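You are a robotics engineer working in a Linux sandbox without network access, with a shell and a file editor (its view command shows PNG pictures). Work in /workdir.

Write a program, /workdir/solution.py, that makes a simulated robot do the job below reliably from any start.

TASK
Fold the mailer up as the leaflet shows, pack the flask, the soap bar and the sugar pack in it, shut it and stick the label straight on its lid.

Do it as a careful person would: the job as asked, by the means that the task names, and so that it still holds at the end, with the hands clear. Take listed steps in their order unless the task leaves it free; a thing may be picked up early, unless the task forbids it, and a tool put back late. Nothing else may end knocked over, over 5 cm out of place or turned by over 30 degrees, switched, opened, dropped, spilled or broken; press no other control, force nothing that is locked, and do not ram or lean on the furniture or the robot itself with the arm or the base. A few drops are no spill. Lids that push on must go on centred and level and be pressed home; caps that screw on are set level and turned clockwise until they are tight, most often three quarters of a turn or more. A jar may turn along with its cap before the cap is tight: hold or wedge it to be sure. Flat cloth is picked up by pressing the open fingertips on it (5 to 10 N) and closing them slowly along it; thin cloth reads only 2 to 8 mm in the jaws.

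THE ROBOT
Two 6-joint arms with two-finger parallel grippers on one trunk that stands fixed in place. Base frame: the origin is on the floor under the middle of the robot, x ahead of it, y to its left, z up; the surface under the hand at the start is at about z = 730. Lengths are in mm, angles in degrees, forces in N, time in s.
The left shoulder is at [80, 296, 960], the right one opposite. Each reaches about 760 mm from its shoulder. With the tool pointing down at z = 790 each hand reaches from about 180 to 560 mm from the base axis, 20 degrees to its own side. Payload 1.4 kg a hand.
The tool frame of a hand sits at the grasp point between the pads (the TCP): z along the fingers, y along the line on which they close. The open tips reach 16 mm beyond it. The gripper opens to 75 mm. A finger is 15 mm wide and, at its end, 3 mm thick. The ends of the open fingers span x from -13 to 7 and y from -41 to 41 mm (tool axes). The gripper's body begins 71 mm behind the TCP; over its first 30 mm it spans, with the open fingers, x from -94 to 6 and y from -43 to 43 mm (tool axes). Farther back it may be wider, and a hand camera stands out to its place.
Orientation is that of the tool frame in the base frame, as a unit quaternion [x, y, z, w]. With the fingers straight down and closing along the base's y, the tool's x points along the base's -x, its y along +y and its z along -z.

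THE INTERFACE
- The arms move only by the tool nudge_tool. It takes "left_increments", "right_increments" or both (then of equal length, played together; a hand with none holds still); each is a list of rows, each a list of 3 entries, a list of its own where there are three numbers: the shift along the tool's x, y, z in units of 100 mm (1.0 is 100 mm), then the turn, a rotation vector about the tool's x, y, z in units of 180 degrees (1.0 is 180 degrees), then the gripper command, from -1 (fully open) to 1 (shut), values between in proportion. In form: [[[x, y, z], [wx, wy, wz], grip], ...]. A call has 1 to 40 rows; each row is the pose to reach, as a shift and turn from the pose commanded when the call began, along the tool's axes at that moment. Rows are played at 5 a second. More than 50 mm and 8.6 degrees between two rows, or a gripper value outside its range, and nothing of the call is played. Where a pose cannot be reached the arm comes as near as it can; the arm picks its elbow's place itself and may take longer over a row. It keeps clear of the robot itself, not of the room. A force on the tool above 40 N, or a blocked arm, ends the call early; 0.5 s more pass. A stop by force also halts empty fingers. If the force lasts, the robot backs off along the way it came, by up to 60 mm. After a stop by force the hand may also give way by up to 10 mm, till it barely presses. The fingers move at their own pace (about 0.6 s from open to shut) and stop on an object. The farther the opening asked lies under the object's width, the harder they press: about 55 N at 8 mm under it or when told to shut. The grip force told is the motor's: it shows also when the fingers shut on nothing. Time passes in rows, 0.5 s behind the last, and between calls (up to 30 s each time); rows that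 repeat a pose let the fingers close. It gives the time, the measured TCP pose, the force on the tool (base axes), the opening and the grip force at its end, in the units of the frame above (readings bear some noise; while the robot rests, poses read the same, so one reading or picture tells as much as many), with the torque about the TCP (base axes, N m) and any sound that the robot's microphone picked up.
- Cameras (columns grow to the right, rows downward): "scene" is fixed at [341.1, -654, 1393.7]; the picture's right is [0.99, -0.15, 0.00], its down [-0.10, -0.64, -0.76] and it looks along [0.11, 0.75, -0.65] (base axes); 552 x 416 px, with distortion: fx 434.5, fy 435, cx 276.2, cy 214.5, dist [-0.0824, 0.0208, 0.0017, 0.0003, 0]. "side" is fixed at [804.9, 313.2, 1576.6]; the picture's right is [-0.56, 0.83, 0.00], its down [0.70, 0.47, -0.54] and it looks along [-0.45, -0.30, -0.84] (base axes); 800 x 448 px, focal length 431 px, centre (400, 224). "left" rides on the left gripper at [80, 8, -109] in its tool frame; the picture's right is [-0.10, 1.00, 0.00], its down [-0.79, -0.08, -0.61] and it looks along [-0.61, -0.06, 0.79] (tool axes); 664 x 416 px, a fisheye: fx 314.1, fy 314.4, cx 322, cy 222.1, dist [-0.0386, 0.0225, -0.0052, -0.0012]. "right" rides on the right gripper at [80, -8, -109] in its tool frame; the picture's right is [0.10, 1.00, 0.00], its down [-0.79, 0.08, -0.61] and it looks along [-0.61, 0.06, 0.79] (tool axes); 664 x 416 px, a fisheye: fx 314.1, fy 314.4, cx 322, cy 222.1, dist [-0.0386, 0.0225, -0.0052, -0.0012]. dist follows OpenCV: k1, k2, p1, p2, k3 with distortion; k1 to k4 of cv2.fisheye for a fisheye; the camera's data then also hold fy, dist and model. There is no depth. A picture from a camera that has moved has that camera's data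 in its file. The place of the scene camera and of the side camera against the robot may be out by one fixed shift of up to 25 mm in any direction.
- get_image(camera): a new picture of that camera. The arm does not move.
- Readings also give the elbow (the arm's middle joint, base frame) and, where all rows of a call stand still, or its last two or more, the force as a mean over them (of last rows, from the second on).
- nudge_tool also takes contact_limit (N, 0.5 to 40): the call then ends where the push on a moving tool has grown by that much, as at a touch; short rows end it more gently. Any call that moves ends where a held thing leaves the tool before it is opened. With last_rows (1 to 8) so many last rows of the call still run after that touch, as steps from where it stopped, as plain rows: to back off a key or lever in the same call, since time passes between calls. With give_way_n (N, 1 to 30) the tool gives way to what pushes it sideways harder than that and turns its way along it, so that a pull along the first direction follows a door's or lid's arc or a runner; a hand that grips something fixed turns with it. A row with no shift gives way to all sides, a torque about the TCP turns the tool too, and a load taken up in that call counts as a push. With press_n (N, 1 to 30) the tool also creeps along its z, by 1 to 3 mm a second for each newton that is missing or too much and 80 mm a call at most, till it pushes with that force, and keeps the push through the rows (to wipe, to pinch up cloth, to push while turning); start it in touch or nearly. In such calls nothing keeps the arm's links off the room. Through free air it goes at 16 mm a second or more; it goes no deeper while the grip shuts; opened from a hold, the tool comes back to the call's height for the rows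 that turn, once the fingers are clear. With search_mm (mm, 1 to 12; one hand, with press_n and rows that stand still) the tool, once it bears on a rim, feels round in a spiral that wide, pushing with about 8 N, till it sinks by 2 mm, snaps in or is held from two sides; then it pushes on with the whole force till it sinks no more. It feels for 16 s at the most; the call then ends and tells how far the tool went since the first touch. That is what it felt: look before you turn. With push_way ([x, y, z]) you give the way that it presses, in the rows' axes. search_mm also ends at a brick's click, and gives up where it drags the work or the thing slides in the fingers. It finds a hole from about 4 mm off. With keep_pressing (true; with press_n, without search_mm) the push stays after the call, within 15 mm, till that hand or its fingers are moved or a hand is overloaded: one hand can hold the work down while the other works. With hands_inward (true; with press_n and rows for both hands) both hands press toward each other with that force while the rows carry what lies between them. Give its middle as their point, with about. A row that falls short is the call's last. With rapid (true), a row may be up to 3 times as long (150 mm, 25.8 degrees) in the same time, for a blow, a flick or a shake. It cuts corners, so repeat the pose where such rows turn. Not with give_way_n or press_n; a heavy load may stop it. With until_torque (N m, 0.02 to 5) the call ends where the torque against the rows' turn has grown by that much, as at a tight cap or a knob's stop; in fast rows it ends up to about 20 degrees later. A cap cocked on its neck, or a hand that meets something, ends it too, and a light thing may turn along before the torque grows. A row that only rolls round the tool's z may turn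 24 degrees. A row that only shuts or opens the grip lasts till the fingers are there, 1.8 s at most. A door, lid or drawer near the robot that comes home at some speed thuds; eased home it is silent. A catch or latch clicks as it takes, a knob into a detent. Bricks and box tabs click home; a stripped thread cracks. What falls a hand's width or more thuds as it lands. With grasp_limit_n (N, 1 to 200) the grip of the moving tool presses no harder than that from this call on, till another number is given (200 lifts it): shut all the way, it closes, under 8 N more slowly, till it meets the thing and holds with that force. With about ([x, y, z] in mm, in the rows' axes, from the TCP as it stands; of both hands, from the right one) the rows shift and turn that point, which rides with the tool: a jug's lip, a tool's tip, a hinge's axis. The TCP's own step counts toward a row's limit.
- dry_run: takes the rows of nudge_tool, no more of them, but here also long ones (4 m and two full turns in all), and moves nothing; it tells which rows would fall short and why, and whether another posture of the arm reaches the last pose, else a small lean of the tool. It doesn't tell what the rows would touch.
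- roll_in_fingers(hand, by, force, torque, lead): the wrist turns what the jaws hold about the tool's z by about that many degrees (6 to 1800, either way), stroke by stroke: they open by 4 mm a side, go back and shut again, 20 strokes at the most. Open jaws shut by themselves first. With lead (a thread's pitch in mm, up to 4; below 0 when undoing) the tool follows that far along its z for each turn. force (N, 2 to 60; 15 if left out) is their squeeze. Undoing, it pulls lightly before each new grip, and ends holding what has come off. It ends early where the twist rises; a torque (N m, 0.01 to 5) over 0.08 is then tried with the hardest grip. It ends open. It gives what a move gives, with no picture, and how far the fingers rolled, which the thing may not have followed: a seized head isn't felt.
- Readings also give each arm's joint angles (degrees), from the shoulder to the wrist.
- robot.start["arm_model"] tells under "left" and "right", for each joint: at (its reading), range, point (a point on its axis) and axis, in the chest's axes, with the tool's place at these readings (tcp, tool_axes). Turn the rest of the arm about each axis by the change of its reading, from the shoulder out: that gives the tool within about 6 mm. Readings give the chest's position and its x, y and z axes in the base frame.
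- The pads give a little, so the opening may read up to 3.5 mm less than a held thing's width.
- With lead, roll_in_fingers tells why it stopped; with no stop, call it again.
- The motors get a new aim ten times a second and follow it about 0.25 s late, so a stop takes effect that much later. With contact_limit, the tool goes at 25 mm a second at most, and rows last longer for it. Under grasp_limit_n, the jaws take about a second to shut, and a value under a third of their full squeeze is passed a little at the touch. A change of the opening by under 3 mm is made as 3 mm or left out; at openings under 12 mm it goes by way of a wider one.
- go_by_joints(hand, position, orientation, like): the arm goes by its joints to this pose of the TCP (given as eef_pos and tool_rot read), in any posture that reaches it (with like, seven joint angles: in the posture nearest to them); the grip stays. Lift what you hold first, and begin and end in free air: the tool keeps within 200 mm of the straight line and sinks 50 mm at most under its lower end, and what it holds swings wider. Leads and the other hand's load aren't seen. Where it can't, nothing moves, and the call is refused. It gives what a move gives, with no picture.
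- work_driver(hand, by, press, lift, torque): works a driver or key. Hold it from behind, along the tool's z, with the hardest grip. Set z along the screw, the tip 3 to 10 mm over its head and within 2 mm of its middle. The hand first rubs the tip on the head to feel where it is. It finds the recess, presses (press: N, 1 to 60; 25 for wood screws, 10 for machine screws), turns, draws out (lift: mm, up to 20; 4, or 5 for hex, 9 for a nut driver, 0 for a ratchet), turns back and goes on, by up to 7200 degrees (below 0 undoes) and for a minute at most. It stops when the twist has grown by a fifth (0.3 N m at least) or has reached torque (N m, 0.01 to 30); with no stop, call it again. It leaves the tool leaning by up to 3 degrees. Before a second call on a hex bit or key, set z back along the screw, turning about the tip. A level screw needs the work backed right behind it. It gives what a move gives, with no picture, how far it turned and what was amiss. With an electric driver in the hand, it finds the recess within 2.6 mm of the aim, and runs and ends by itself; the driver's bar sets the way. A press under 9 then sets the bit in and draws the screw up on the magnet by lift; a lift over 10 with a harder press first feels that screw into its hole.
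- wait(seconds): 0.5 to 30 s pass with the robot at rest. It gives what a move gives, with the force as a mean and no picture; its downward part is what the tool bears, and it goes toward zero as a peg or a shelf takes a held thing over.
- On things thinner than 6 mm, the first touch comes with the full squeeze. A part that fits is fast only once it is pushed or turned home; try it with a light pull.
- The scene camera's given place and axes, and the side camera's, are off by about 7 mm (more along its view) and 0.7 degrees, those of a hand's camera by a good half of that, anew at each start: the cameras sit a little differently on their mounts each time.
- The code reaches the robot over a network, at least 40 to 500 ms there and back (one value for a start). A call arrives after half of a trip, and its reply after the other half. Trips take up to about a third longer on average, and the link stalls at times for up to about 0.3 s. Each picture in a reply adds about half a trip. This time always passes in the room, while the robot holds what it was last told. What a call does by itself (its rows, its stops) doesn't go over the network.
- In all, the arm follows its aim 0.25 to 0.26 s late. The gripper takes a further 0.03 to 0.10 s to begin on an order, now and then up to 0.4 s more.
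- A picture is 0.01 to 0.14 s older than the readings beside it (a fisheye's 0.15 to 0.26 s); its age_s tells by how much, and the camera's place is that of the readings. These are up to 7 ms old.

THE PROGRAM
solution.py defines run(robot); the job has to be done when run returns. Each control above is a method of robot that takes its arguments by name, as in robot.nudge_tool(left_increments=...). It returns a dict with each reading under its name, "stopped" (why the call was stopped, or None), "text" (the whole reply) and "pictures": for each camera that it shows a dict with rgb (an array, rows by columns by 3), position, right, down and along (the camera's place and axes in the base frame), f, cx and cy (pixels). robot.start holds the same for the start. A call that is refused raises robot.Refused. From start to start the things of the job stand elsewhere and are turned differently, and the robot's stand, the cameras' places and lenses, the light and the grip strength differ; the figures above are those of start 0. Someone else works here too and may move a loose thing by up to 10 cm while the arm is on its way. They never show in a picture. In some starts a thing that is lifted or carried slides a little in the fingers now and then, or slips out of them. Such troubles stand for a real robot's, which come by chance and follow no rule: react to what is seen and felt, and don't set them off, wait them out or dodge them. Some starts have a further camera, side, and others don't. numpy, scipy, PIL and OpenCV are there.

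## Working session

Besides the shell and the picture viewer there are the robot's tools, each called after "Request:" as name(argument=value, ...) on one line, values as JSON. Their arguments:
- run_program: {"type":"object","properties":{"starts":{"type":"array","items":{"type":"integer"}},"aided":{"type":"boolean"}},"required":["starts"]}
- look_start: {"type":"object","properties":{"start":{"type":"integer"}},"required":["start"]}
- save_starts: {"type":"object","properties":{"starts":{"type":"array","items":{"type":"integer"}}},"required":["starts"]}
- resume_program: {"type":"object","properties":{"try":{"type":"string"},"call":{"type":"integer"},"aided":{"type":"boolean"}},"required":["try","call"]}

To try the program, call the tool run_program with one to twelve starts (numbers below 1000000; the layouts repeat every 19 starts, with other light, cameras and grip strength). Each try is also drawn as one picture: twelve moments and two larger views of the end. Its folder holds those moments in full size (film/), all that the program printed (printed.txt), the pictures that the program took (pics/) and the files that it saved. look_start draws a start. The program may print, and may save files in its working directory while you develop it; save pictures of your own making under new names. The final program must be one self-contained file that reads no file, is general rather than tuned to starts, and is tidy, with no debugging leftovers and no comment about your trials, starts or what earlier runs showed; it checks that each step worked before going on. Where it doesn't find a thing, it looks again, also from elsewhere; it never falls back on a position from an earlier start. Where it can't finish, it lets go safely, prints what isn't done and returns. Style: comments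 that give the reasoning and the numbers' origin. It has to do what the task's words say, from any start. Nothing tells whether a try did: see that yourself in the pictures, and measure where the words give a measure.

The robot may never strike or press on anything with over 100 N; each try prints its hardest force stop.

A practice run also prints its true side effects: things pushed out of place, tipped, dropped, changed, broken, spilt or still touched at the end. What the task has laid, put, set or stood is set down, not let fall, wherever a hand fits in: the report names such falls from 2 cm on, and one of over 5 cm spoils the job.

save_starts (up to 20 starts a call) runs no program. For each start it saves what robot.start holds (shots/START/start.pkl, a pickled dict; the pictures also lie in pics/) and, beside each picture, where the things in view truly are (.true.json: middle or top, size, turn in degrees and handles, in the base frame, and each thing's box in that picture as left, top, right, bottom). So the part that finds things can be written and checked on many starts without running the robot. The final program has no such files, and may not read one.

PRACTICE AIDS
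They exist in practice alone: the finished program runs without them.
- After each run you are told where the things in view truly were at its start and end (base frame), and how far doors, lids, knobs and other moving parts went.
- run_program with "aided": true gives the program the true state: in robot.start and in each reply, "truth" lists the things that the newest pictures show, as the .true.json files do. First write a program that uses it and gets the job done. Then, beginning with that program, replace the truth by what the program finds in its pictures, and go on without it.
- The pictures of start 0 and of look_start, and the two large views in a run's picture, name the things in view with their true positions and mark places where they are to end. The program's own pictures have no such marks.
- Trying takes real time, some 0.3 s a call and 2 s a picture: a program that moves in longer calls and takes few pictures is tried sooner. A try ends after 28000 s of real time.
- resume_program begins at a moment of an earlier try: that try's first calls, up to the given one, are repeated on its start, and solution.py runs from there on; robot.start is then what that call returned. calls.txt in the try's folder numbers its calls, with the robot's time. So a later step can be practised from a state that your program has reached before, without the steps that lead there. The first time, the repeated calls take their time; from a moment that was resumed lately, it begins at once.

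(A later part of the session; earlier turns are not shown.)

```bash
cd /workdir && cat > /tmp/e.py <<'EOF'
import sys; sys.path.insert(0,'/workdir/tools')
from ed import *
sub('pack',"""    LABEL_GRIPS = [(bearing, lean, pitch) for lean, pitch in ((50, 0), (42, 0), (50, -20), (35, 0), (42, -20), (50, -40), (35, -20), (40, -40))
                   for bearing in (0, 180)]""","""    LABEL_GRIPS = [(bearing, lean, pitch) for lean, pitch in ((50, 0), (42, 0), (50, -20), (35, 0), (42, -20), (50, -40), (35, -20),
                                                              (42, -40), (36, -42), (30, -44)) for bearing in (0, 180)]""")
sub('bot',"""    def choose(self, options, rating, what):
        option, score = self.best(options, rating)
        self.check(score > -0.3,""","""    def choose(self, options, rating, what, least=-0.3):
        option, score = self.best(options, rating)
        self.check(score > least,""")
sub('job',"def choose(self, options, rating, what):","def choose(self, options, rating, what, least=None):")
sub('fold',"for more in (0, -5, 5, -10)], rating, f'the {name}')","for more in (0, -5, 5, -10)], rating, f'the {name}', -1)")
sub('fold',"rating, f'the {side} back ear')","rating, f'the {side} back ear', -1)")
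sub('fold',"(35, 5)], rating, f'the {side} side')","(35, 5)], rating, f'the {side} side', -1)")
sub('/workdir/exp/common.py',"def chosen(b, options, rating, what):\n        o = choose(b, options, rating, what)","def chosen(b, options, rating, what, *a):\n        o = choose(b, options, rating, what, *a)")
sub('/workdir/tools/sites.py',"def choose(s,options,rating,what):","def choose(s,options,rating,what,*a):")
EOF
python3 /tmp/e.py; python3 tools/build.py all; time tools/mocks.sh 15 12; N=8 tools/mocksum.sh 15 12; cat exp/all.py
```

```text
== 15 mock ok, calls 767, 59 s slides 0
[445] BAD left ['press_tabs:1568', 'seat:1576'] {'plat': -5}
[446] BAD left ['press_tabs:1568', 'seat:1576'] {'plat': -15}
[447] BAD left ['press_tabs:1568', 'seat:1576'] {'plat': -26}
[572] BAD left ['take:1965', 'pack:2000'] {'plat': -3}
[573] BAD left ['take:1965', 'pack:2000'] {'plat': -4}
== 12 mock ok, calls 682, 42 s slides 0
[363] BAD left ['press_tabs:1568', 'seat:1576'] {'plat': -6}
RESCUE = True
CAP = 3300
def experiment(d): whole(d)
real	0m58.951s
user	1m40.061s
sys	0m0.159s
```

Request:
run_program(starts=[0,2,5,11,13,20,25,26,29,33,35,36], aided=true)

```text
start 0: the program ran to its end; ended at 2048 s after 837 calls; force stops 0; side effects: none; picture: runs/082_start0/film.png
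truly, at the start (base frame, mm): mailer middle [371.0, 35.0, 731.0], turned -127.0 degrees; flask middle [413.0, 320.0, 740.0], turned -149.0 degrees; mailer inside top [374.0, 33.0, 733.0], turned -127.0 degrees; soap bar middle [638.0, 232.0, 740.0], turned -177.0 degrees; sugar pack middle [545.0, 276.0, 740.0], turned 113.0 degrees; label middle [491.0, -295.0, 805.0], turned -98.0 degrees; mailer right outer wall middle [290.0, -72.0, 731.0], turned to -0.0 degrees (shut 90.0, open 0.0); mailer right wall top middle [268.0, -100.0, 731.0], turned to 0.0 degrees (shut 90.0, open 0.0); mailer right front ear middle [224.0, -12.0, 731.0], turned to -0.0 degrees (shut 90.0, open 0.0); mailer right inner wall middle [248.0, -128.0, 731.0], turned to 0.0 degrees (shut 90.0, open 0.0); mailer left front ear middle [376.0, 190.0, 731.0], turned to -0.0 degrees (shut 90.0, open 0.0); mailer right back ear middle [366.0, -119.0, 731.0], turned to 0.0 degrees (shut 90.0, open 0.0); mailer front wall middle [299.0, 90.0, 731.0], turned to 0.0 degrees (shut 90.0, open 0.0); mailer left outer wall middle [453.0, 143.0, 731.0], turned to -0.0 degrees (shut 90.0, open 0.0); mailer left wall top middle [474.0, 171.0, 731.0], turned to 0.0 degrees (shut 90.0, open 0.0); mailer back wall middle [443.0, -20.0, 731.0], turned to -0.0 degrees (shut 90.0, open 0.0)
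truly, at the end (base frame, mm): mailer middle [331.0, 12.0, 731.0], turned -86.0 degrees; flask middle [340.0, 8.0, 743.0], turned -176.0 degrees; mailer inside top [335.0, 12.0, 733.0], turned -86.0 degrees; soap bar middle [353.0, -47.0, 743.0], turned -176.0 degrees; sugar pack middle [338.0, 65.0, 743.0], turned -176.0 degrees; label middle [334.0, -2.0, 794.0], turned -87.0 degrees; label feeder middle [550.0, -303.0, 767.0], turned -98.0 degrees; mailer left wall top middle [325.0, 112.0, 795.0], turned to 80.3 degrees (shut 90.0, open 0.0); mailer right wall top middle [338.0, -88.0, 795.0], turned to 80.4 degrees (shut 90.0, open 0.0); mailer left outer wall middle [325.0, 115.0, 763.0], turned to 89.6 degrees (shut 90.0, open 0.0); mailer left inner wall middle [325.0, 108.0, 765.0], turned to 98.9 degrees (shut 90.0, open 0.0); mailer left back ear middle [357.0, 114.0, 761.0], turned to 89.5 degrees (shut 90.0, open 0.0); mailer left front ear middle [292.0, 110.0, 762.0], turned to 89.5 degrees (shut 90.0, open 0.0); mailer left lid wing middle [327.0, 101.0, 769.0], turned to 97.6 degrees (shut 90.0, open 0.0); mailer right outer wall middle [338.0, -91.0, 763.0], turned to 89.6 degrees (shut 90.0, open 0.0); mailer right front ear middle [305.0, -90.0, 762.0], turned to 89.5 degrees (shut 90.0, open 0.0)
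truly, parts that move: mailer right outer wall turns from 90 (shut) to 0 (open) degrees: -0 at the start, -0.1 to 97 on the way, 89.6 at the end; mailer right wall top turns from 90 (shut) to 0 (open) degrees: 0 at the start, -2.9 to 97.3 on the way, 80.4 at the end; mailer right front ear turns from 90 (shut) to 0 (open) degrees: -0 at the start, -0 to 172 on the way, 89.5 at the end; mailer right inner wall turns from 90 (shut) to 0 (open) degrees: 0 at the start, -1 to 136.9 on the way, 98.9 at the end; mailer left front ear turns from 90 (shut) to 0 (open) degrees: -0 at the start, -0 to 172 on the way, 89.5 at the end; mailer right back ear turns from 90 (shut) to 0 (open) degrees: 0 at the start, 0 to 172 on the way, 89.5 at the end; mailer front wall turns from 90 (shut) to 0 (open) degrees: 0 at the start, 0 to 131.8 on the way, 89.3 at the end; mailer left outer wall turns from 90 (shut) to 0 (open) degrees: -0 at the start, -0.2 to 90.4 on the way, 89.6 at the end

start 2: the program ran to its end; ended at 1680 s after 636 calls; force stops 0; side effects: po box front is still touched; picture: runs/082_start2/film.png
truly, at the start (base frame, mm): mailer middle [356.0, 137.0, 731.0], turned -130.0 degrees; flask middle [368.0, 407.0, 740.0], turned 121.0 degrees; mailer inside top [359.0, 135.0, 733.0], turned -130.0 degrees; soap bar middle [594.0, 221.0, 740.0], turned -85.0 degrees; sugar pack middle [521.0, 373.0, 740.0], turned 175.0 degrees; label middle [368.0, -313.0, 805.0], turned -117.0 degrees; mailer right wall top middle [247.0, 6.0, 731.0], turned to 0.0 degrees (shut 90.0, open 0.0); mailer right outer wall middle [270.0, 33.0, 731.0], turned to -0.0 degrees (shut 90.0, open 0.0); mailer right inner wall middle [226.0, -20.0, 731.0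], turned to 0.0 degrees (shut 90.0, open 0.0); mailer right back ear middle [344.0, -17.0, 731.0], turned to 0.0 degrees (shut 90.0, open 0.0); mailer left front ear middle [368.0, 291.0, 731.0], turned to -0.0 degrees (shut 90.0, open 0.0); mailer right front ear middle [207.0, 97.0, 731.0], turned to -0.0 degrees (shut 90.0, open 0.0); mailer front wall middle [287.0, 195.0, 731.0], turned to 0.0 degrees (shut 90.0, open 0.0); mailer right lid wing middle [421.0, -67.0, 731.0], turned to 0.0 degrees (shut 90.0, open 0.0); mailer left outer wall middle [442.0, 241.0, 731.0], turned to -0.0 degrees (shut 90.0, open 0.0); mailer back wall middle [426.0, 79.0, 731.0], turned to -0.0 degrees (shut 90.0, open 0.0)
truly, at the end (base frame, mm): mailer middle [351.0, 35.0, 732.0], turned -112.0 degrees; flask middle [368.0, 407.0, 740.0], turned 121.0 degrees; mailer inside top [355.0, 34.0, 733.0], turned -112.0 degrees; soap bar middle [634.0, 284.0, 740.0], turned -86.0 degrees; sugar pack middle [547.0, 381.0, 740.0], turned 174.0 degrees; label middle [368.0, -313.0, 805.0], turned -117.0 degrees; mailer left front ear middle [355.0, 141.0, 765.0], turned to 92.7 degrees (shut 90.0, open 0.0); mailer right inner wall middle [295.0, -102.0, 819.0], turned to 16.2 degrees (shut 90.0, open 0.0); mailer front wall middle [293.0, 59.0, 762.0], turned to 82.3 degrees (shut 90.0, open 0.0); mailer right wall top middle [298.0, -96.0, 786.0], turned to 8.3 degrees (shut 90.0, open 0.0); mailer left outer wall middle [401.0, 156.0, 748.0], turned to 31.4 degrees (shut 90.0, open 0.0); mailer left inner wall middle [408.0, 173.0, 801.0], turned to 25.4 degrees (shut 90.0, open 0.0); mailer left wall top middle [411.0, 181.0, 768.0], turned to 51.0 degrees (shut 90.0, open 0.0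); mailer right outer wall middle [305.0, -77.0, 757.0], turned to 54.7 degrees (shut 90.0, open 0.0); mailer right front ear middle [280.0, -40.0, 765.0], turned to 98.4 degrees (shut 90.0, open 0.0); mailer right back ear middle [398.0, -86.0, 757.0], turned to 101.6 degrees (shut 90.0, open 0.0)
truly, parts that move: mailer right wall top turns from 90 (shut) to 0 (open) degrees: 0 at the start, -2.9 to 20.4 on the way, 8.3 at the end; mailer right outer wall turns from 90 (shut) to 0 (open) degrees: -0 at the start, -0.1 to 97 on the way, 54.7 at the end; mailer right inner wall turns from 90 (shut) to 0 (open) degrees: 0 at the start, -0.9 to 112.9 on the way, 16.2 at the end; mailer right back ear turns from 90 (shut) to 0 (open) degrees: 0 at the start, 0 to 169.7 on the way, 101.6 at the end; mailer left front ear turns from 90 (shut) to 0 (open) degrees: -0 at the start, -0 to 172 on the way, 92.7 at the end; mailer right front ear turns from 90 (shut) to 0 (open) degrees: -0 at the start, -0 to 172 on the way, 98.4 at the end; mailer front wall turns from 90 (shut) to 0 (open) degrees: 0 at the start, 0 to 130.3 on the way, 82.3 at the end; mailer right lid wing turns from 90 (shut) to 0 (open) degrees: 0 at the start, 0 to 0.5 on the way, 0.5 at the end

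start 5: the program ran to its end; ended at 1947 s after 824 calls; force stops 1, the hardest at 40 N; side effects: none; picture: runs/082_start5/film.png
truly, at the start (base frame, mm): mailer middle [300.0, -69.0, 731.0], turned -109.0 degrees; flask middle [366.0, 363.0, 740.0], turned 14.0 degrees; mailer inside top [304.0, -70.0, 733.0], turned -109.0 degrees; soap bar middle [527.0, 206.0, 740.0], turned -82.0 degrees; sugar pack middle [340.0, 210.0, 740.0], turned 99.0 degrees; label middle [388.0, -403.0, 805.0], turned -102.0 degrees; mailer left inner wall middle [367.0, 124.0, 731.0], turned to 0.0 degrees (shut 90.0, open 0.0); mailer back wall middle [385.0, -99.0, 731.0], turned to -0.0 degrees (shut 90.0, open 0.0); mailer right outer wall middle [256.0, -196.0, 731.0], turned to -0.0 degrees (shut 90.0, open 0.0); mailer left wall top middle [356.0, 92.0, 731.0], turned to 0.0 degrees (shut 90.0, open 0.0); mailer right back ear middle [343.0, -217.0, 731.0], turned to 0.0 degrees (shut 90.0, open 0.0); mailer front wall middle [215.0, -39.0, 731.0], turned to 0.0 degrees (shut 90.0, open 0.0); mailer left outer wall middle [344.0, 59.0, 731.0], turned to -0.0 degrees (shut 90.0, open 0.0); mailer right wall top middle [244.0, -229.0, 731.0], turned to 0.0 degrees (shut 90.0, open 0.0); mailer left front ear middle [257.0, 80.0, 731.0], turned to -0.0 degrees (shut 90.0, open 0.0); mailer right front ear middle [174.0, -159.0, 731.0], turned to -0.0 degrees (shut 90.0, open 0.0)
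truly, at the end (base frame, mm): mailer middle [313.0, -57.0, 731.0], turned -90.0 degrees; flask middle [366.0, 363.0, 740.0], turned 14.0 degrees; mailer inside top [317.0, -57.0, 733.0], turned -90.0 degrees; soap bar middle [527.0, 206.0, 740.0], turned -82.0 degrees; sugar pack middle [421.0, 288.0, 740.0], turned 166.0 degrees; label middle [386.0, -406.0, 806.0], turned -100.0 degrees; mailer left front ear middle [270.0, 50.0, 767.0], turned to 72.2 degrees (shut 90.0, open 0.0); mailer left back ear middle [376.0, 45.0, 771.0], turned to 84.4 degrees (shut 90.0, open 0.0); mailer left inner wall middle [312.0, 113.0, 772.0], turned to 55.0 degrees (shut 90.0, open 0.0); mailer left outer wall middle [312.0, 77.0, 734.0], turned to 5.1 degrees (shut 90.0, open 0.0); mailer left wall top middle [312.0, 112.0, 739.0], turned to 31.7 degrees (shut 90.0, open 0.0); mailer front wall middle [246.0, -58.0, 762.0], turned to 74.8 degrees (shut 90.0, open 0.0); mailer left lid wing middle [461.0, 59.0, 813.0], turned to 0.4 degrees (shut 90.0, open 0.0); mailer back wall middle [396.0, -57.0, 753.0], turned to 42.5 degrees (shut 90.0, open 0.0); mailer lid middle [462.0, -56.0, 812.0], turned to -0.9 degrees (shut 90.0, open 0.0); mailer right back ear middle [378.0, -151.0, 771.0], turned to 103.0 degrees (shut 90.0, open 0.0)
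truly, parts that move: mailer left inner wall turns from 90 (shut) to 0 (open) degrees: 0 at the start, 0 to 123.5 on the way, 55 at the end; mailer back wall turns from 90 (shut) to 0 (open) degrees: -0 at the start, -0.3 to 87.2 on the way, 42.5 at the end; mailer right outer wall turns from 90 (shut) to 0 (open) degrees: -0 at the start, -0.1 to 84 on the way, 17.2 at the end; mailer left wall top turns from 90 (shut) to 0 (open) degrees: 0 at the start, -2.9 to 96.9 on the way, 31.7 at the end; mailer right back ear turns from 90 (shut) to 0 (open) degrees: 0 at the start, 0 to 172 on the way, 103 at the end; mailer front wall turns from 90 (shut) to 0 (open) degrees: 0 at the start, 0 to 132.1 on the way, 74.8 at the end; mailer left outer wall turns from 90 (shut) to 0 (open) degrees: -0 at the start, -8.9 to 90.5 on the way, 5.1 at the end; mailer right wall top turns from 90 (shut) to 0 (open) degrees: 0 at the start, -2.8 to 101.7 on the way, 53.2 at the end

start 11: the program ran to its end; ended at 1173 s after 435 calls; force stops 0; side effects: po box front is still touched; picture: runs/082_start11/film.png
truly, at the start (base frame, mm): mailer middle [330.0, -24.0, 732.0], turned -73.0 degrees; flask middle [256.0, 361.0, 740.0], turned -165.0 degrees; mailer inside top [334.0, -23.0, 733.0], turned -73.0 degrees; soap bar middle [439.0, 330.0, 740.0], turned -91.0 degrees; sugar pack middle [508.0, 229.0, 740.0], turned 16.0 degrees; label middle [283.0, -303.0, 805.0], turned -111.0 degrees; mailer front wall middle [244.0, -50.0, 732.0], turned to 0.0 degrees (shut 90.0, open 0.0); mailer right front ear middle [282.0, -171.0, 732.0], turned to 0.0 degrees (shut 90.0, open 0.0); mailer left inner wall middle [271.0, 171.0, 732.0], turned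 to 0.0 degrees (shut 90.0, open 0.0); mailer left wall top middle [281.0, 138.0, 732.0], turned to 0.0 degrees (shut 90.0, open 0.0); mailer left front ear middle [208.0, 71.0, 732.0], turned to 0.0 degrees (shut 90.0, open 0.0); mailer right outer wall middle [369.0, -153.0, 732.0], turned to 0.0 degrees (shut 90.0, open 0.0); mailer left outer wall middle [291.0, 105.0, 732.0], turned to 0.0 degrees (shut 90.0, open 0.0); mailer back wall middle [417.0, 2.0, 732.0], turned to -0.0 degrees (shut 90.0, open 0.0); mailer left back ear middle [379.0, 122.0, 732.0], turned to 0.0 degrees (shut 90.0, open 0.0); mailer right wall top middle [380.0, -187.0, 732.0], turned to -0.0 degrees (shut 90.0, open 0.0)
truly, at the end (base frame, mm): mailer middle [334.0, 9.0, 732.0], turned -79.0 degrees; flask middle [256.0, 361.0, 740.0], turned -165.0 degrees; mailer inside top [338.0, 9.0, 733.0], turned -79.0 degrees; soap bar middle [439.0, 330.0, 740.0], turned -91.0 degrees; sugar pack middle [565.0, 277.0, 740.0], turned 18.0 degrees; label middle [283.0, -304.0, 805.0], turned -111.0 degrees; mailer right front ear middle [297.0, -127.0, 761.0], turned to 0.0 degrees (shut 90.0, open 0.0); mailer left front ear middle [249.0, 121.0, 761.0], turned to 0.0 degrees (shut 90.0, open 0.0); mailer front wall middle [272.0, -3.0, 763.0], turned to 83.2 degrees (shut 90.0, open 0.0); mailer right outer wall middle [360.0, -124.0, 732.0], turned to 0.2 degrees (shut 90.0, open 0.0); mailer left inner wall middle [299.0, 189.0, 761.0], turned to 69.5 degrees (shut 90.0, open 0.0); mailer right wall top middle [366.0, -158.0, 732.0], turned to 0.5 degrees (shut 90.0, open 0.0); mailer right inner wall middle [369.0, -172.0, 761.0], turned to 69.9 degrees (shut 90.0, open 0.0); mailer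 left outer wall middle [308.0, 141.0, 732.0], turned to 0.0 degrees (shut 90.0, open 0.0); mailer left wall top middle [302.0, 175.0, 732.0], turned to 1.1 degrees (shut 90.0, open 0.0); mailer right back ear middle [440.0, -67.0, 757.0], turned to 101.7 degrees (shut 90.0, open 0.0)
truly, parts that move: mailer front wall turns from 90 (shut) to 0 (open) degrees: 0 at the start, 0 to 131.9 on the way, 83.2 at the end; mailer right front ear turns from 90 (shut) to 0 (open) degrees: 0 at the start, 0 to 0.1 on the way, 0 at the end; mailer left inner wall turns from 90 (shut) to 0 (open) degrees: 0 at the start, 0 to 121.4 on the way, 69.5 at the end; mailer left wall top turns from 90 (shut) to 0 (open) degrees: 0 at the start, -0.3 to 10.4 on the way, 1.1 at the end; mailer left front ear turns from 90 (shut) to 0 (open) degrees: 0 at the start, 0 to 0 on the way, 0 at the end; mailer right outer wall turns from 90 (shut) to 0 (open) degrees: 0 at the start, 0 to 0.2 on the way, 0.2 at the end; mailer left outer wall turns from 90 (shut) to 0 (open) degrees: 0 at the start, -0.1 to 0 on the way, 0 at the end; mailer back wall turns from 90 (shut) to 0 (open) degrees: -0 at the start, -0 to 0.2 on the way, -0 at the end

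start 13: the program ran to its end; ended at 1708 s after 657 calls; force stops 0; side effects: none; picture: runs/082_start13/film.png
truly, at the start (base frame, mm): mailer middle [283.0, -17.0, 731.0], turned -114.0 degrees; flask middle [287.0, 398.0, 740.0], turned -154.0 degrees; mailer inside top [287.0, -19.0, 733.0], turned -114.0 degrees; soap bar middle [598.0, 385.0, 740.0], turned 64.0 degrees; sugar pack middle [529.0, 215.0, 740.0], turned -71.0 degrees; label middle [279.0, -311.0, 805.0], turned -106.0 degrees; mailer back wall middle [366.0, -54.0, 731.0], turned to -0.0 degrees (shut 90.0, open 0.0); mailer right back ear middle [313.0, -169.0, 731.0], turned to 0.0 degrees (shut 90.0, open 0.0); mailer right outer wall middle [228.0, -141.0, 731.0], turned to -0.0 degrees (shut 90.0, open 0.0); mailer lid middle [447.0, -90.0, 731.0], turned to -0.0 degrees (shut 90.0, open 0.0); mailer right wall top middle [214.0, -173.0, 731.0], turned to 0.0 degrees (shut 90.0, open 0.0); mailer left inner wall middle [366.0, 169.0, 731.0], turned to 0.0 degrees (shut 90.0, open 0.0); mailer right lid wing middle [401.0, -196.0, 731.0], turned to 0.0 degrees (shut 90.0, open 0.0); mailer front wall middle [200.0, 19.0, 731.0], turned to 0.0 degrees (shut 90.0, open 0.0); mailer left back ear middle [416.0, 62.0, 731.0], turned to 0.0 degrees (shut 90.0, open 0.0); mailer left wall top middle [352.0, 138.0, 731.0], turned to 0.0 degrees (shut 90.0, open 0.0)
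truly, at the end (base frame, mm): mailer middle [371.0, 23.0, 731.0], turned -105.0 degrees; flask middle [287.0, 398.0, 740.0], turned -154.0 degrees; mailer inside top [375.0, 22.0, 733.0], turned -105.0 degrees; soap bar middle [596.0, 386.0, 740.0], turned 63.0 degrees; sugar pack middle [557.0, 258.0, 740.0], turned -70.0 degrees; label middle [279.0, -311.0, 805.0], turned -106.0 degrees; mailer left lid wing middle [457.0, 120.0, 853.0], turned to 0.2 degrees (shut 90.0, open 0.0); mailer left wall top middle [396.0, 120.0, 795.0], turned to 80.5 degrees (shut 90.0, open 0.0); mailer left outer wall middle [397.0, 123.0, 763.0], turned to 89.6 degrees (shut 90.0, open 0.0); mailer left inner wall middle [395.0, 117.0, 765.0], turned to 98.8 degrees (shut 90.0, open 0.0); mailer left front ear middle [364.0, 128.0, 762.0], turned to 89.5 degrees (shut 90.0, open 0.0); mailer left back ear middle [428.0, 112.0, 762.0], turned to 89.5 degrees (shut 90.0, open 0.0); mailer tuck flap middle [427.0, 9.0, 937.0], turned to 0.1 degrees (shut 90.0, open 0.0); mailer lid middle [428.0, 8.0, 852.0], turned to 0.3 degrees (shut 90.0, open 0.0); mailer front wall middle [313.0, 38.0, 763.0], turned to 89.4 degrees (shut 90.0, open 0.0); mailer right wall top middle [346.0, -74.0, 795.0], turned to 88.1 degrees (shut 90.0, open 0.0)
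truly, parts that move: mailer back wall turns from 90 (shut) to 0 (open) degrees: -0 at the start, -0 to 90 on the way, 89.4 at the end; mailer right back ear turns from 90 (shut) to 0 (open) degrees: 0 at the start, 0 to 165.6 on the way, 89.5 at the end; mailer right outer wall turns from 90 (shut) to 0 (open) degrees: -0 at the start, -0.1 to 90.5 on the way, 89.6 at the end; mailer lid turns from 90 (shut) to 0 (open) degrees: -0 at the start, -1.1 to 0.7 on the way, 0.3 at the end; mailer right wall top turns from 90 (shut) to 0 (open) degrees: 0 at the start, -3 to 105.7 on the way, 88.1 at the end; mailer left inner wall turns from 90 (shut) to 0 (open) degrees: 0 at the start, 0 to 134.7 on the way, 98.8 at the end; mailer right lid wing turns from 90 (shut) to 0 (open) degrees: 0 at the start, -0.1 to 0.2 on the way, -0.1 at the end; mailer front wall turns from 90 (shut) to 0 (open) degrees: 0 at the start, 0 to 130.2 on the way, 89.4 at the end

start 20: the program ran to its end; ended at 1697 s after 621 calls; force stops 0; side effects: po box right front ear is still touched; po box right inner is still touched; picture: runs/082_start20/film.png
truly, at the start (base frame, mm): mailer middle [359.0, 7.0, 731.0], turned -103.0 degrees; flask middle [289.0, 307.0, 740.0], turned -63.0 degrees; mailer inside top [363.0, 6.0, 733.0], turned -103.0 degrees; soap bar middle [563.0, 183.0, 740.0], turned 19.0 degrees; sugar pack middle [430.0, 386.0, 740.0], turned -178.0 degrees; label middle [481.0, -375.0, 805.0], turned -118.0 degrees; mailer left front ear middle [301.0, 150.0, 731.0], turned to -0.0 degrees (shut 90.0, open 0.0); mailer left inner wall middle [406.0, 205.0, 731.0], turned to 0.0 degrees (shut 90.0, open 0.0); mailer left wall top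 middle [398.0, 172.0, 731.0], turned to 0.0 degrees (shut 90.0, open 0.0); label feeder middle [534.0, -403.0, 767.0], turned -118.0 degrees; mailer left outer wall middle [390.0, 138.0, 731.0], turned to -0.0 degrees (shut 90.0, open 0.0); mailer left back ear middle [475.0, 109.0, 731.0], turned to 0.0 degrees (shut 90.0, open 0.0); mailer front wall middle [271.0, 27.0, 731.0], turned to 0.0 degrees (shut 90.0, open 0.0); mailer back wall middle [447.0, -14.0, 731.0], turned to -0.0 degrees (shut 90.0, open 0.0); mailer right inner wall middle [312.0, -192.0, 731.0], turned to 0.0 degrees (shut 90.0, open 0.0); mailer left lid wing middle [561.0, 77.0, 731.0], turned to 0.0 degrees (shut 90.0, open 0.0)
truly, at the end (base frame, mm): mailer middle [339.0, 15.0, 759.0], turned -111.0 degrees; flask middle [289.0, 307.0, 740.0], turned -63.0 degrees; mailer inside top [343.0, 14.0, 759.0], turned -111.0 degrees; soap bar middle [569.0, 199.0, 740.0], turned 16.0 degrees; sugar pack middle [430.0, 386.0, 740.0], turned -178.0 degrees; label middle [481.0, -374.0, 805.0], turned -118.0 degrees; mailer right front ear middle [284.0, -74.0, 811.0], turned to 83.3 degrees (shut 90.0, open 0.0); mailer right inner wall middle [321.0, -126.0, 821.0], turned to 63.8 degrees (shut 90.0, open 0.0); mailer right outer wall middle [302.0, -108.0, 777.0], turned to 38.3 degrees (shut 90.0, open 0.0); mailer right wall top middle [303.0, -136.0, 796.0], turned to 22.4 degrees (shut 90.0, open 0.0); mailer front wall middle [297.0, 32.0, 818.0], turned to 73.8 degrees (shut 90.0, open 0.0); mailer right back ear middle [378.0, -101.0, 761.0], turned to 100.9 degrees (shut 90.0, open 0.0); mailer back wall middle [417.0, -14.0, 736.0], turned to 36.7 degrees (shut 90.0, open 0.0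); mailer right lid wing middle [459.0, -153.0, 748.0], turned to -0.3 degrees (shut 90.0, open 0.0); mailer left front ear middle [357.0, 121.0, 812.0], turned to 79.3 degrees (shut 90.0, open 0.0); mailer lid middle [499.0, -45.0, 748.0], turned to -1.0 degrees (shut 90.0, open 0.0)
truly, parts that move: mailer left front ear turns from 90 (shut) to 0 (open) degrees: -0 at the start, -0 to 172 on the way, 79.3 at the end; mailer left inner wall turns from 90 (shut) to 0 (open) degrees: 0 at the start, 0 to 121.1 on the way, 70.7 at the end; mailer left wall top turns from 90 (shut) to 0 (open) degrees: 0 at the start, -3 to 95.2 on the way, 25.6 at the end; mailer left outer wall turns from 90 (shut) to 0 (open) degrees: -0 at the start, -5.2 to 90.8 on the way, 17.4 at the end; mailer left back ear turns from 90 (shut) to 0 (open) degrees: 0 at the start, 0 to 172 on the way, 84.3 at the end; mailer front wall turns from 90 (shut) to 0 (open) degrees: 0 at the start, 0 to 132.6 on the way, 73.8 at the end; mailer back wall turns from 90 (shut) to 0 (open) degrees: -0 at the start, -0.1 to 85.3 on the way, 36.7 at the end; mailer right inner wall turns from 90 (shut) to 0 (open) degrees: 0 at the start, -0.4 to 126.9 on the way, 63.8 at the end

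start 25: the program ran to its end; ended at 1471 s after 610 calls; force stops 1, the hardest at 40 N; side effects: none; picture: runs/082_start25/film.png
truly, at the start (base frame, mm): mailer middle [334.0, -68.0, 731.0], turned -99.0 degrees; flask middle [465.0, 206.0, 740.0], turned -18.0 degrees; mailer inside top [338.0, -68.0, 733.0], turned -99.0 degrees; soap bar middle [653.0, 300.0, 740.0], turned 170.0 degrees; sugar pack middle [236.0, 383.0, 740.0], turned 83.0 degrees; label middle [301.0, -401.0, 805.0], turned -102.0 degrees; mailer left inner wall middle [365.0, 134.0, 731.0], turned to 0.0 degrees (shut 90.0, open 0.0); mailer left wall top middle [360.0, 100.0, 731.0], turned to 0.0 degrees (shut 90.0, open 0.0); mailer left outer wall middle [355.0, 66.0, 731.0], turned to -0.0 degrees (shut 90.0, open 0.0); mailer left front ear middle [265.0, 71.0, 731.0], turned to -0.0 degrees (shut 90.0, open 0.0); mailer left back ear middle [441.0, 43.0, 731.0], turned to 0.0 degrees (shut 90.0, open 0.0); mailer front wall middle [245.0, -54.0, 731.0], turned to 0.0 degrees (shut 90.0, open 0.0); mailer right front ear middle [226.0, -179.0, 731.0], turned to -0.0 degrees (shut 90.0, open 0.0); mailer right outer wall middle [313.0, -201.0, 731.0], turned to -0.0 degrees (shut 90.0, open 0.0); mailer left lid wing middle [530.0, 18.0, 731.0], turned to 0.0 degrees (shut 90.0, open 0.0); mailer back wall middle [423.0, -82.0, 731.0], turned to -0.0 degrees (shut 90.0, open 0.0)
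truly, at the end (base frame, mm): mailer middle [372.0, -13.0, 731.0], turned -80.0 degrees; flask middle [465.0, 206.0, 740.0], turned -18.0 degrees; mailer inside top [376.0, -12.0, 733.0], turned -80.0 degrees; soap bar middle [398.0, -64.0, 743.0], turned -171.0 degrees; sugar pack middle [236.0, 383.0, 740.0], turned 83.0 degrees; label middle [301.0, -401.0, 805.0], turned -102.0 degrees; label feeder middle [360.0, -413.0, 767.0], turned -102.0 degrees; mailer left front ear middle [321.0, 80.0, 762.0], turned to 89.5 degrees (shut 90.0, open 0.0); mailer left outer wall middle [353.0, 89.0, 763.0], turned to 89.6 degrees (shut 90.0, open 0.0); mailer left wall top middle [354.0, 86.0, 795.0], turned to 81.0 degrees (shut 90.0, open 0.0); mailer left inner wall middle [354.0, 82.0, 765.0], turned to 98.2 degrees (shut 90.0, open 0.0); mailer right lid wing middle [452.0, -115.0, 853.0], turned to 0.1 degrees (shut 90.0, open 0.0); mailer left lid wing middle [410.0, 112.0, 853.0], turned to 0.5 degrees (shut 90.0, open 0.0); mailer left back ear middle [386.0, 92.0, 762.0], turned to 89.5 degrees (shut 90.0, open 0.0); mailer right wall top middle [390.0, -111.0, 795.0], turned to 80.3 degrees (shut 90.0, open 0.0); mailer right front ear middle [357.0, -117.0, 762.0], turned to 89.5 degrees (shut 90.0, open 0.0)
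truly, parts that move: mailer left inner wall turns from 90 (shut) to 0 (open) degrees: 0 at the start, 0 to 115.6 on the way, 98.2 at the end; mailer left wall top turns from 90 (shut) to 0 (open) degrees: 0 at the start, -3.2 to 94.1 on the way, 81 at the end; mailer left outer wall turns from 90 (shut) to 0 (open) degrees: -0 at the start, -0 to 90.3 on the way, 89.6 at the end; mailer left front ear turns from 90 (shut) to 0 (open) degrees: -0 at the start, -5.4 to 172 on the way, 89.5 at the end; mailer left back ear turns from 90 (shut) to 0 (open) degrees: 0 at the start, 0 to 172 on the way, 89.5 at the end; mailer front wall turns from 90 (shut) to 0 (open) degrees: 0 at the start, 0 to 137.4 on the way, 89.4 at the end; mailer right front ear turns from 90 (shut) to 0 (open) degrees: -0 at the start, -5.4 to 172 on the way, 89.5 at the end; mailer right outer wall turns from 90 (shut) to 0 (open) degrees: -0 at the start, -0.1 to 90.5 on the way, 89.6 at the end

start 26: the program ran to its end; ended at 1596 s after 651 calls; force stops 1, the hardest at 42 N; side effects: none; picture: runs/082_start26/film.png
truly, at the start (base frame, mm): mailer middle [311.0, -53.0, 731.0], turned -98.0 degrees; flask middle [297.0, 385.0, 740.0], turned 133.0 degrees; mailer inside top [315.0, -53.0, 733.0], turned -98.0 degrees; soap bar middle [556.0, 238.0, 740.0], turned 155.0 degrees; sugar pack middle [401.0, 263.0, 740.0], turned 10.0 degrees; label middle [304.0, -356.0, 805.0], turned -110.0 degrees; mailer right outer wall middle [292.0, -187.0, 731.0], turned to -0.0 degrees (shut 90.0, open 0.0); mailer back wall middle [401.0, -66.0, 731.0], turned to -0.0 degrees (shut 90.0, open 0.0); mailer right back ear middle [382.0, -190.0, 731.0], turned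 to 0.0 degrees (shut 90.0, open 0.0); mailer right wall top middle [287.0, -221.0, 731.0], turned to 0.0 degrees (shut 90.0, open 0.0); mailer front wall middle [222.0, -40.0, 731.0], turned to 0.0 degrees (shut 90.0, open 0.0); mailer right front ear middle [205.0, -165.0, 731.0], turned to -0.0 degrees (shut 90.0, open 0.0); mailer left inner wall middle [340.0, 149.0, 731.0], turned to 0.0 degrees (shut 90.0, open 0.0); mailer left wall top middle [335.0, 115.0, 731.0], turned to 0.0 degrees (shut 90.0, open 0.0); mailer right inner wall middle [282.0, -255.0, 731.0], turned to 0.0 degrees (shut 90.0, open 0.0); mailer left outer wall middle [330.0, 81.0, 731.0], turned to -0.0 degrees (shut 90.0, open 0.0)
truly, at the end (base frame, mm): mailer middle [373.0, 37.0, 731.0], turned -96.0 degrees; flask middle [297.0, 385.0, 740.0], turned 133.0 degrees; mailer inside top [377.0, 36.0, 733.0], turned -96.0 degrees; soap bar middle [556.0, 238.0, 740.0], turned 155.0 degrees; sugar pack middle [408.0, 288.0, 740.0], turned 11.0 degrees; label middle [304.0, -356.0, 805.0], turned -110.0 degrees; mailer left lid wing middle [451.0, 144.0, 852.0], turned to 0.6 degrees (shut 90.0, open 0.0); mailer left inner wall middle [385.0, 146.0, 793.0], turned to 71.3 degrees (shut 90.0, open 0.0); mailer left wall top middle [388.0, 177.0, 785.0], turned to 48.0 degrees (shut 90.0, open 0.0); mailer left front ear middle [350.0, 137.0, 763.0], turned to 95.6 degrees (shut 90.0, open 0.0); mailer left back ear middle [418.0, 128.0, 763.0], turned to 98.7 degrees (shut 90.0, open 0.0); mailer left outer wall middle [386.0, 159.0, 756.0], turned to 51.9 degrees (shut 90.0, open 0.0); mailer lid middle [439.0, 30.0, 852.0], turned to -0.2 degrees (shut 90.0, open 0.0); mailer tuck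 flap middle [445.0, 29.0, 937.0], turned to 0.0 degrees (shut 90.0, open 0.0); mailer front wall middle [313.0, 43.0, 763.0], turned to 87.8 degrees (shut 90.0, open 0.0); mailer back wall middle [434.0, 30.0, 763.0], turned to 86.5 degrees (shut 90.0, open 0.0)
truly, parts that move: mailer right outer wall turns from 90 (shut) to 0 (open) degrees: -0 at the start, -0 to 90.2 on the way, 89.6 at the end; mailer back wall turns from 90 (shut) to 0 (open) degrees: -0 at the start, -0.1 to 87.7 on the way, 86.5 at the end; mailer right back ear turns from 90 (shut) to 0 (open) degrees: 0 at the start, 0 to 172 on the way, 89.5 at the end; mailer right wall top turns from 90 (shut) to 0 (open) degrees: 0 at the start, -2.6 to 108.8 on the way, 90.3 at the end; mailer front wall turns from 90 (shut) to 0 (open) degrees: 0 at the start, 0 to 131.1 on the way, 87.8 at the end; mailer right front ear turns from 90 (shut) to 0 (open) degrees: -0 at the start, -0 to 172 on the way, 89.5 at the end; mailer left inner wall turns from 90 (shut) to 0 (open) degrees: 0 at the start, -0.8 to 124 on the way, 71.3 at the end; mailer left wall top turns from 90 (shut) to 0 (open) degrees: 0 at the start, -3.1 to 99.9 on the way, 48 at the end

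start 29: the program ran to its end; ended at 2337 s after 975 calls; force stops 1, the hardest at 47 N; side effects: none; picture: runs/082_start29/film.png
truly, at the start (base frame, mm): mailer middle [388.0, 133.0, 731.0], turned -85.0 degrees; flask middle [510.0, 386.0, 740.0], turned 2.0 degrees; mailer inside top [392.0, 133.0, 733.0], turned -85.0 degrees; soap bar middle [648.0, 418.0, 740.0], turned -75.0 degrees; sugar pack middle [582.0, 526.0, 740.0], turned -6.0 degrees; label middle [456.0, -204.0, 805.0], turned -100.0 degrees; mailer right front ear middle [310.0, 0.0, 731.0], turned to -0.0 degrees (shut 90.0, open 0.0); mailer front wall middle [298.0, 125.0, 731.0], turned to 0.0 degrees (shut 90.0, open 0.0); mailer right outer wall middle [400.0, -1.0, 731.0], turned to -0.0 degrees (shut 90.0, open 0.0); mailer right wall top middle [403.0, -36.0, 731.0], turned to 0.0 degrees (shut 90.0, open 0.0); mailer right inner wall middle [406.0, -70.0, 731.0], turned to 0.0 degrees (shut 90.0, open 0.0); mailer left front ear middle [289.0, 251.0, 731.0], turned to -0.0 degrees (shut 90.0, open 0.0); mailer left wall top middle [374.0, 302.0, 731.0], turned to 0.0 degrees (shut 90.0, open 0.0); mailer left inner wall middle [371.0, 336.0, 731.0], turned to 0.0 degrees (shut 90.0, open 0.0); mailer left outer wall middle [377.0, 268.0, 731.0], turned to -0.0 degrees (shut 90.0, open 0.0); mailer right back ear middle [488.0, 15.0, 731.0], turned to 0.0 degrees (shut 90.0, open 0.0)
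truly, at the end (base frame, mm): mailer middle [328.0, 65.0, 731.0], turned -88.0 degrees; flask middle [335.0, 70.0, 743.0], turned 3.0 degrees; mailer inside top [332.0, 65.0, 733.0], turned -88.0 degrees; soap bar middle [341.0, 13.0, 743.0], turned 5.0 degrees; sugar pack middle [336.0, 126.0, 743.0], turned 3.0 degrees; label middle [456.0, -204.0, 805.0], turned -100.0 degrees; mailer lid middle [329.0, 65.0, 792.0], turned to 91.5 degrees (shut 90.0, open 0.0); mailer front wall middle [269.0, 63.0, 763.0], turned to 89.5 degrees (shut 90.0, open 0.0); mailer tuck flap middle [272.0, 63.0, 762.0], turned to 88.1 degrees (shut 90.0, open 0.0); mailer left wall top middle [325.0, 165.0, 795.0], turned to 81.9 degrees (shut 90.0, open 0.0); mailer right wall top middle [331.0, -35.0, 795.0], turned to 80.5 degrees (shut 90.0, open 0.0); mailer left lid wing middle [326.0, 155.0, 769.0], turned to 95.1 degrees (shut 90.0, open 0.0); mailer left front ear middle [292.0, 164.0, 762.0], turned to 89.5 degrees (shut 90.0, open 0.0); mailer left inner wall middle [325.0, 161.0, 764.0], turned to 97.4 degrees (shut 90.0, open 0.0); mailer right lid wing middle [332.0, -24.0, 769.0], turned to 95.7 degrees (shut 90.0, open 0.0); mailer back wall middle [387.0, 67.0, 763.0], turned to 90.8 degrees (shut 90.0, open 0.0)
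truly, parts that move: mailer right front ear turns from 90 (shut) to 0 (open) degrees: -0 at the start, -0 to 172 on the way, 89.5 at the end; mailer front wall turns from 90 (shut) to 0 (open) degrees: 0 at the start, 0 to 130.7 on the way, 89.5 at the end; mailer right outer wall turns from 90 (shut) to 0 (open) degrees: -0 at the start, -0 to 90.3 on the way, 89.6 at the end; mailer right wall top turns from 90 (shut) to 0 (open) degrees: 0 at the start, -3 to 99.3 on the way, 80.5 at the end; mailer right inner wall turns from 90 (shut) to 0 (open) degrees: 0 at the start, -0.3 to 121.4 on the way, 98.8 at the end; mailer left front ear turns from 90 (shut) to 0 (open) degrees: -0 at the start, -0 to 172 on the way, 89.5 at the end; mailer left wall top turns from 90 (shut) to 0 (open) degrees: 0 at the start, -2.4 to 96.4 on the way, 81.9 at the end; mailer left inner wall turns from 90 (shut) to 0 (open) degrees: 0 at the start, 0 to 143.9 on the way, 97.4 at the end

start 33: the program ran to its end; ended at 2204 s after 819 calls; force stops 0; side effects: none; picture: runs/082_start33/film.png
truly, at the start (base frame, mm): mailer middle [293.0, 25.0, 731.0], turned -83.0 degrees; flask middle [424.0, 407.0, 740.0], turned -174.0 degrees; mailer inside top [297.0, 25.0, 733.0], turned -83.0 degrees; soap bar middle [433.0, 320.0, 740.0], turned -9.0 degrees; sugar pack middle [551.0, 390.0, 740.0], turned -122.0 degrees; label middle [458.0, -243.0, 805.0], turned -107.0 degrees; mailer front wall middle [204.0, 14.0, 731.0], turned to 0.0 degrees (shut 90.0, open 0.0); mailer left inner wall middle [270.0, 227.0, 731.0], turned to 0.0 degrees (shut 90.0, open 0.0); mailer right outer wall middle [309.0, -109.0, 731.0], turned to -0.0 degrees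 (shut 90.0, open 0.0); mailer right front ear middle [219.0, -111.0, 731.0], turned to -0.0 degrees (shut 90.0, open 0.0); mailer left wall top middle [274.0, 193.0, 731.0], turned to 0.0 degrees (shut 90.0, open 0.0); mailer back wall middle [383.0, 35.0, 731.0], turned to -0.0 degrees (shut 90.0, open 0.0); mailer right wall top middle [313.0, -144.0, 731.0], turned to 0.0 degrees (shut 90.0, open 0.0); mailer left back ear middle [367.0, 160.0, 731.0], turned to 0.0 degrees (shut 90.0, open 0.0); mailer left outer wall middle [278.0, 159.0, 731.0], turned to -0.0 degrees (shut 90.0, open 0.0); mailer right back ear middle [396.0, -91.0, 731.0], turned to 0.0 degrees (shut 90.0, open 0.0)
truly, at the end (base frame, mm): mailer middle [319.0, -38.0, 731.0], turned -84.0 degrees; flask middle [328.0, -18.0, 743.0], turned -174.0 degrees; mailer inside top [323.0, -38.0, 733.0], turned -84.0 degrees; soap bar middle [339.0, -71.0, 743.0], turned 5.0 degrees; sugar pack middle [330.0, 29.0, 743.0], turned -174.0 degrees; label middle [322.0, -53.0, 794.0], turned -85.0 degrees; mailer right wall top middle [329.0, -138.0, 795.0], turned to 80.4 degrees (shut 90.0, open 0.0); label feeder middle [515.0, -260.0, 767.0], turned -107.0 degrees; mailer right front ear middle [296.0, -141.0, 762.0], turned to 89.5 degrees (shut 90.0, open 0.0); mailer right outer wall middle [329.0, -141.0, 763.0], turned to 89.6 degrees (shut 90.0, open 0.0); mailer right inner wall middle [328.0, -134.0, 765.0], turned to 98.9 degrees (shut 90.0, open 0.0); mailer right lid wing middle [328.0, -126.0, 769.0], turned to 97.9 degrees (shut 90.0, open 0.0); mailer right back ear middle [361.0, -134.0, 761.0], turned to 89.5 degrees (shut 90.0, open 0.0); mailer left wall top middle [310.0, 62.0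, 795.0], turned to 79.4 degrees (shut 90.0, open 0.0); mailer left outer wall middle [309.0, 65.0, 763.0], turned to 89.7 degrees (shut 90.0, open 0.0); mailer left back ear middle [342.0, 65.0, 761.0], turned to 89.5 degrees (shut 90.0, open 0.0)
truly, parts that move: mailer front wall turns from 90 (shut) to 0 (open) degrees: 0 at the start, 0 to 129.4 on the way, 89.3 at the end; mailer left inner wall turns from 90 (shut) to 0 (open) degrees: 0 at the start, 0 to 123.8 on the way, 99.8 at the end; mailer right outer wall turns from 90 (shut) to 0 (open) degrees: -0 at the start, -0 to 90.4 on the way, 89.6 at the end; mailer right front ear turns from 90 (shut) to 0 (open) degrees: -0 at the start, -0 to 172 on the way, 89.5 at the end; mailer left wall top turns from 90 (shut) to 0 (open) degrees: 0 at the start, -2.9 to 103.1 on the way, 79.4 at the end; mailer back wall turns from 90 (shut) to 0 (open) degrees: -0 at the start, -0 to 91.2 on the way, 91.1 at the end; mailer right wall top turns from 90 (shut) to 0 (open) degrees: 0 at the start, -2.7 to 103.5 on the way, 80.4 at the end; mailer left back ear turns from 90 (shut) to 0 (open) degrees: 0 at the start, 0 to 172 on the way, 89.5 at the end

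start 35: the program ran to its end; ended at 1778 s after 705 calls; force stops 1, the hardest at 42 N; side effects: po box right back ear is still touched; po box left inner is still touched; picture: runs/082_start35/film.png
truly, at the start (base frame, mm): mailer middle [297.0, -54.0, 731.0], turned -94.0 degrees; flask middle [224.0, 393.0, 740.0], turned -83.0 degrees; mailer inside top [301.0, -55.0, 733.0], turned -94.0 degrees; soap bar middle [386.0, 279.0, 740.0], turned -96.0 degrees; sugar pack middle [275.0, 270.0, 740.0], turned 72.0 degrees; label middle [326.0, -383.0, 805.0], turned -118.0 degrees; mailer back wall middle [387.0, -60.0, 731.0], turned to -0.0 degrees (shut 90.0, open 0.0); mailer left inner wall middle [310.0, 149.0, 731.0], turned to 0.0 degrees (shut 90.0, open 0.0); mailer front wall middle [207.0, -49.0, 731.0], turned to 0.0 degrees (shut 90.0, open 0.0); mailer right outer wall middle [288.0, -189.0, 731.0], turned to -0.0 degrees (shut 90.0, open 0.0); mailer right back ear middle [378.0, -186.0, 731.0], turned to 0.0 degrees (shut 90.0, open 0.0); mailer left wall top middle [308.0, 115.0, 731.0], turned to 0.0 degrees (shut 90.0, open 0.0); mailer lid middle [476.0, -66.0, 731.0], turned to -0.0 degrees (shut 90.0, open 0.0); mailer left back ear middle [394.0, 66.0, 731.0], turned to 0.0 degrees (shut 90.0, open 0.0); mailer left outer wall middle [305.0, 80.0, 731.0], turned to -0.0 degrees (shut 90.0, open 0.0); mailer right wall top middle [286.0, -224.0, 731.0], turned to 0.0 degrees (shut 90.0, open 0.0)
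truly, at the end (base frame, mm): mailer middle [379.0, -59.0, 739.0], turned -91.0 degrees; flask middle [224.0, 393.0, 740.0], turned -83.0 degrees; mailer inside top [383.0, -59.0, 740.0], turned -91.0 degrees; soap bar middle [386.0, 279.0, 740.0], turned -96.0 degrees; sugar pack middle [275.0, 270.0, 740.0], turned 72.0 degrees; label middle [326.0, -383.0, 805.0], turned -118.0 degrees; mailer right back ear middle [433.0, -160.0, 771.0], turned to 89.9 degrees (shut 90.0, open 0.0); mailer left inner wall middle [388.0, 16.0, 802.0], turned to 40.0 degrees (shut 90.0, open 0.0); mailer left wall top middle [389.0, 49.0, 803.0], turned to 63.3 degrees (shut 90.0, open 0.0); mailer left back ear middle [442.0, 22.0, 768.0], turned to 130.2 degrees (shut 90.0, open 0.0); mailer right outer wall middle [377.0, -193.0, 747.0], turned to 14.1 degrees (shut 90.0, open 0.0); mailer left outer wall middle [385.0, 48.0, 770.0], turned to 82.3 degrees (shut 90.0, open 0.0); mailer right front ear middle [342.0, -161.0, 779.0], turned to 85.0 degrees (shut 90.0, open 0.0); mailer right inner wall middle [382.0, -229.0, 791.0], turned to 25.9 degrees (shut 90.0, open 0.0); mailer right wall top middle [378.0, -226.0, 758.0], turned to 46.4 degrees (shut 90.0, open 0.0); mailer left lid wing middle [515.0, 54.0, 826.0], turned to 0.3 degrees (shut 90.0, open 0.0)
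truly, parts that move: mailer back wall turns from 90 (shut) to 0 (open) degrees: -0 at the start, -0.2 to 90.4 on the way, 51.4 at the end; mailer left inner wall turns from 90 (shut) to 0 (open) degrees: 0 at the start, 0 to 123.1 on the way, 40 at the end; mailer front wall turns from 90 (shut) to 0 (open) degrees: 0 at the start, 0 to 130.9 on the way, 77.7 at the end; mailer right outer wall turns from 90 (shut) to 0 (open) degrees: -0 at the start, -0 to 83.4 on the way, 14.1 at the end; mailer right back ear turns from 90 (shut) to 0 (open) degrees: 0 at the start, 0 to 172 on the way, 89.9 at the end; mailer left wall top turns from 90 (shut) to 0 (open) degrees: 0 at the start, -2.9 to 96.6 on the way, 63.3 at the end; mailer lid turns from 90 (shut) to 0 (open) degrees: -0 at the start, -10.1 to 0.1 on the way, -1.1 at the end; mailer left back ear turns from 90 (shut) to 0 (open) degrees: 0 at the start, 0 to 172 on the way, 130.2 at the end

start 36: the program ran to its end; ended at 2607 s after 987 calls; force stops 1, the hardest at 40 N; side effects: po label is still touched; picture: runs/082_start36/film.png
truly, at the start (base frame, mm): mailer middle [272.0, 58.0, 731.0], turned -86.0 degrees; flask middle [428.0, 362.0, 740.0], turned -63.0 degrees; mailer inside top [276.0, 58.0, 733.0], turned -86.0 degrees; soap bar middle [545.0, 387.0, 740.0], turned -166.0 degrees; sugar pack middle [405.0, 496.0, 740.0], turned 137.0 degrees; label middle [462.0, -276.0, 805.0], turned -110.0 degrees; mailer right outer wall middle [282.0, -77.0, 731.0], turned to -0.0 degrees (shut 90.0, open 0.0); mailer front wall middle [182.0, 51.0, 731.0], turned to -0.0 degrees (shut 90.0, open 0.0); mailer back wall middle [362.0, 65.0, 731.0], turned to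 -0.0 degrees (shut 90.0, open 0.0); mailer right front ear middle [192.0, -75.0, 731.0], turned to -0.0 degrees (shut 90.0, open 0.0); mailer right wall top middle [284.0, -111.0, 731.0], turned to 0.0 degrees (shut 90.0, open 0.0); mailer right back ear middle [370.0, -61.0, 731.0], turned to 0.0 degrees (shut 90.0, open 0.0); mailer left inner wall middle [257.0, 262.0, 731.0], turned to 0.0 degrees (shut 90.0, open 0.0); mailer right inner wall middle [287.0, -146.0, 731.0], turned to 0.0 degrees (shut 90.0, open 0.0); mailer left wall top middle [259.0, 227.0, 731.0], turned to 0.0 degrees (shut 90.0, open 0.0); mailer left outer wall middle [262.0, 193.0, 731.0], turned to -0.0 degrees (shut 90.0, open 0.0)
truly, at the end (base frame, mm): mailer middle [364.0, -6.0, 731.0], turned -74.0 degrees; flask middle [374.0, -3.0, 743.0], turned 17.0 degrees; mailer inside top [368.0, -5.0, 733.0], turned -74.0 degrees; soap bar middle [395.0, -54.0, 743.0], turned -163.0 degrees; sugar pack middle [357.0, 53.0, 743.0], turned -164.0 degrees; label middle [536.0, -363.0, 921.0], turned 1.0 degrees; label feeder middle [518.0, -297.0, 767.0], turned -110.0 degrees; mailer right wall top middle [392.0, -102.0, 795.0], turned to 89.1 degrees (shut 90.0, open 0.0); mailer right back ear middle [423.0, -93.0, 761.0], turned to 89.5 degrees (shut 90.0, open 0.0); mailer right outer wall middle [393.0, -106.0, 763.0], turned to 89.6 degrees (shut 90.0, open 0.0); mailer right inner wall middle [391.0, -99.0, 764.0], turned to 90.2 degrees (shut 90.0, open 0.0); mailer right lid wing middle [390.0, -91.0, 769.0], turned to 98.0 degrees (shut 90.0, open 0.0); mailer right front ear middle [360.0, -112.0, 762.0], turned to 89.5 degrees (shut 90.0, open 0.0); mailer left wall top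 middle [336.0, 90.0, 795.0], turned to 80.4 degrees (shut 90.0, open 0.0); mailer left outer wall middle [335.0, 93.0, 763.0], turned to 89.6 degrees (shut 90.0, open 0.0); mailer left back ear middle [366.0, 99.0, 761.0], turned to 89.5 degrees (shut 90.0, open 0.0)
truly, parts that move: mailer right outer wall turns from 90 (shut) to 0 (open) degrees: -0 at the start, -0 to 89.9 on the way, 89.6 at the end; mailer front wall turns from 90 (shut) to 0 (open) degrees: -0 at the start, -0 to 133 on the way, 89.2 at the end; mailer back wall turns from 90 (shut) to 0 (open) degrees: -0 at the start, -0 to 91.2 on the way, 91.1 at the end; mailer right front ear turns from 90 (shut) to 0 (open) degrees: -0 at the start, -0 to 172 on the way, 89.5 at the end; mailer right wall top turns from 90 (shut) to 0 (open) degrees: 0 at the start, -3 to 103.9 on the way, 89.1 at the end; mailer right back ear turns from 90 (shut) to 0 (open) degrees: 0 at the start, 0 to 157.2 on the way, 89.5 at the end; mailer left inner wall turns from 90 (shut) to 0 (open) degrees: 0 at the start, 0 to 121 on the way, 98.9 at the end; mailer right inner wall turns from 90 (shut) to 0 (open) degrees: 0 at the start, -0.1 to 111.9 on the way, 90.2 at the end
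```

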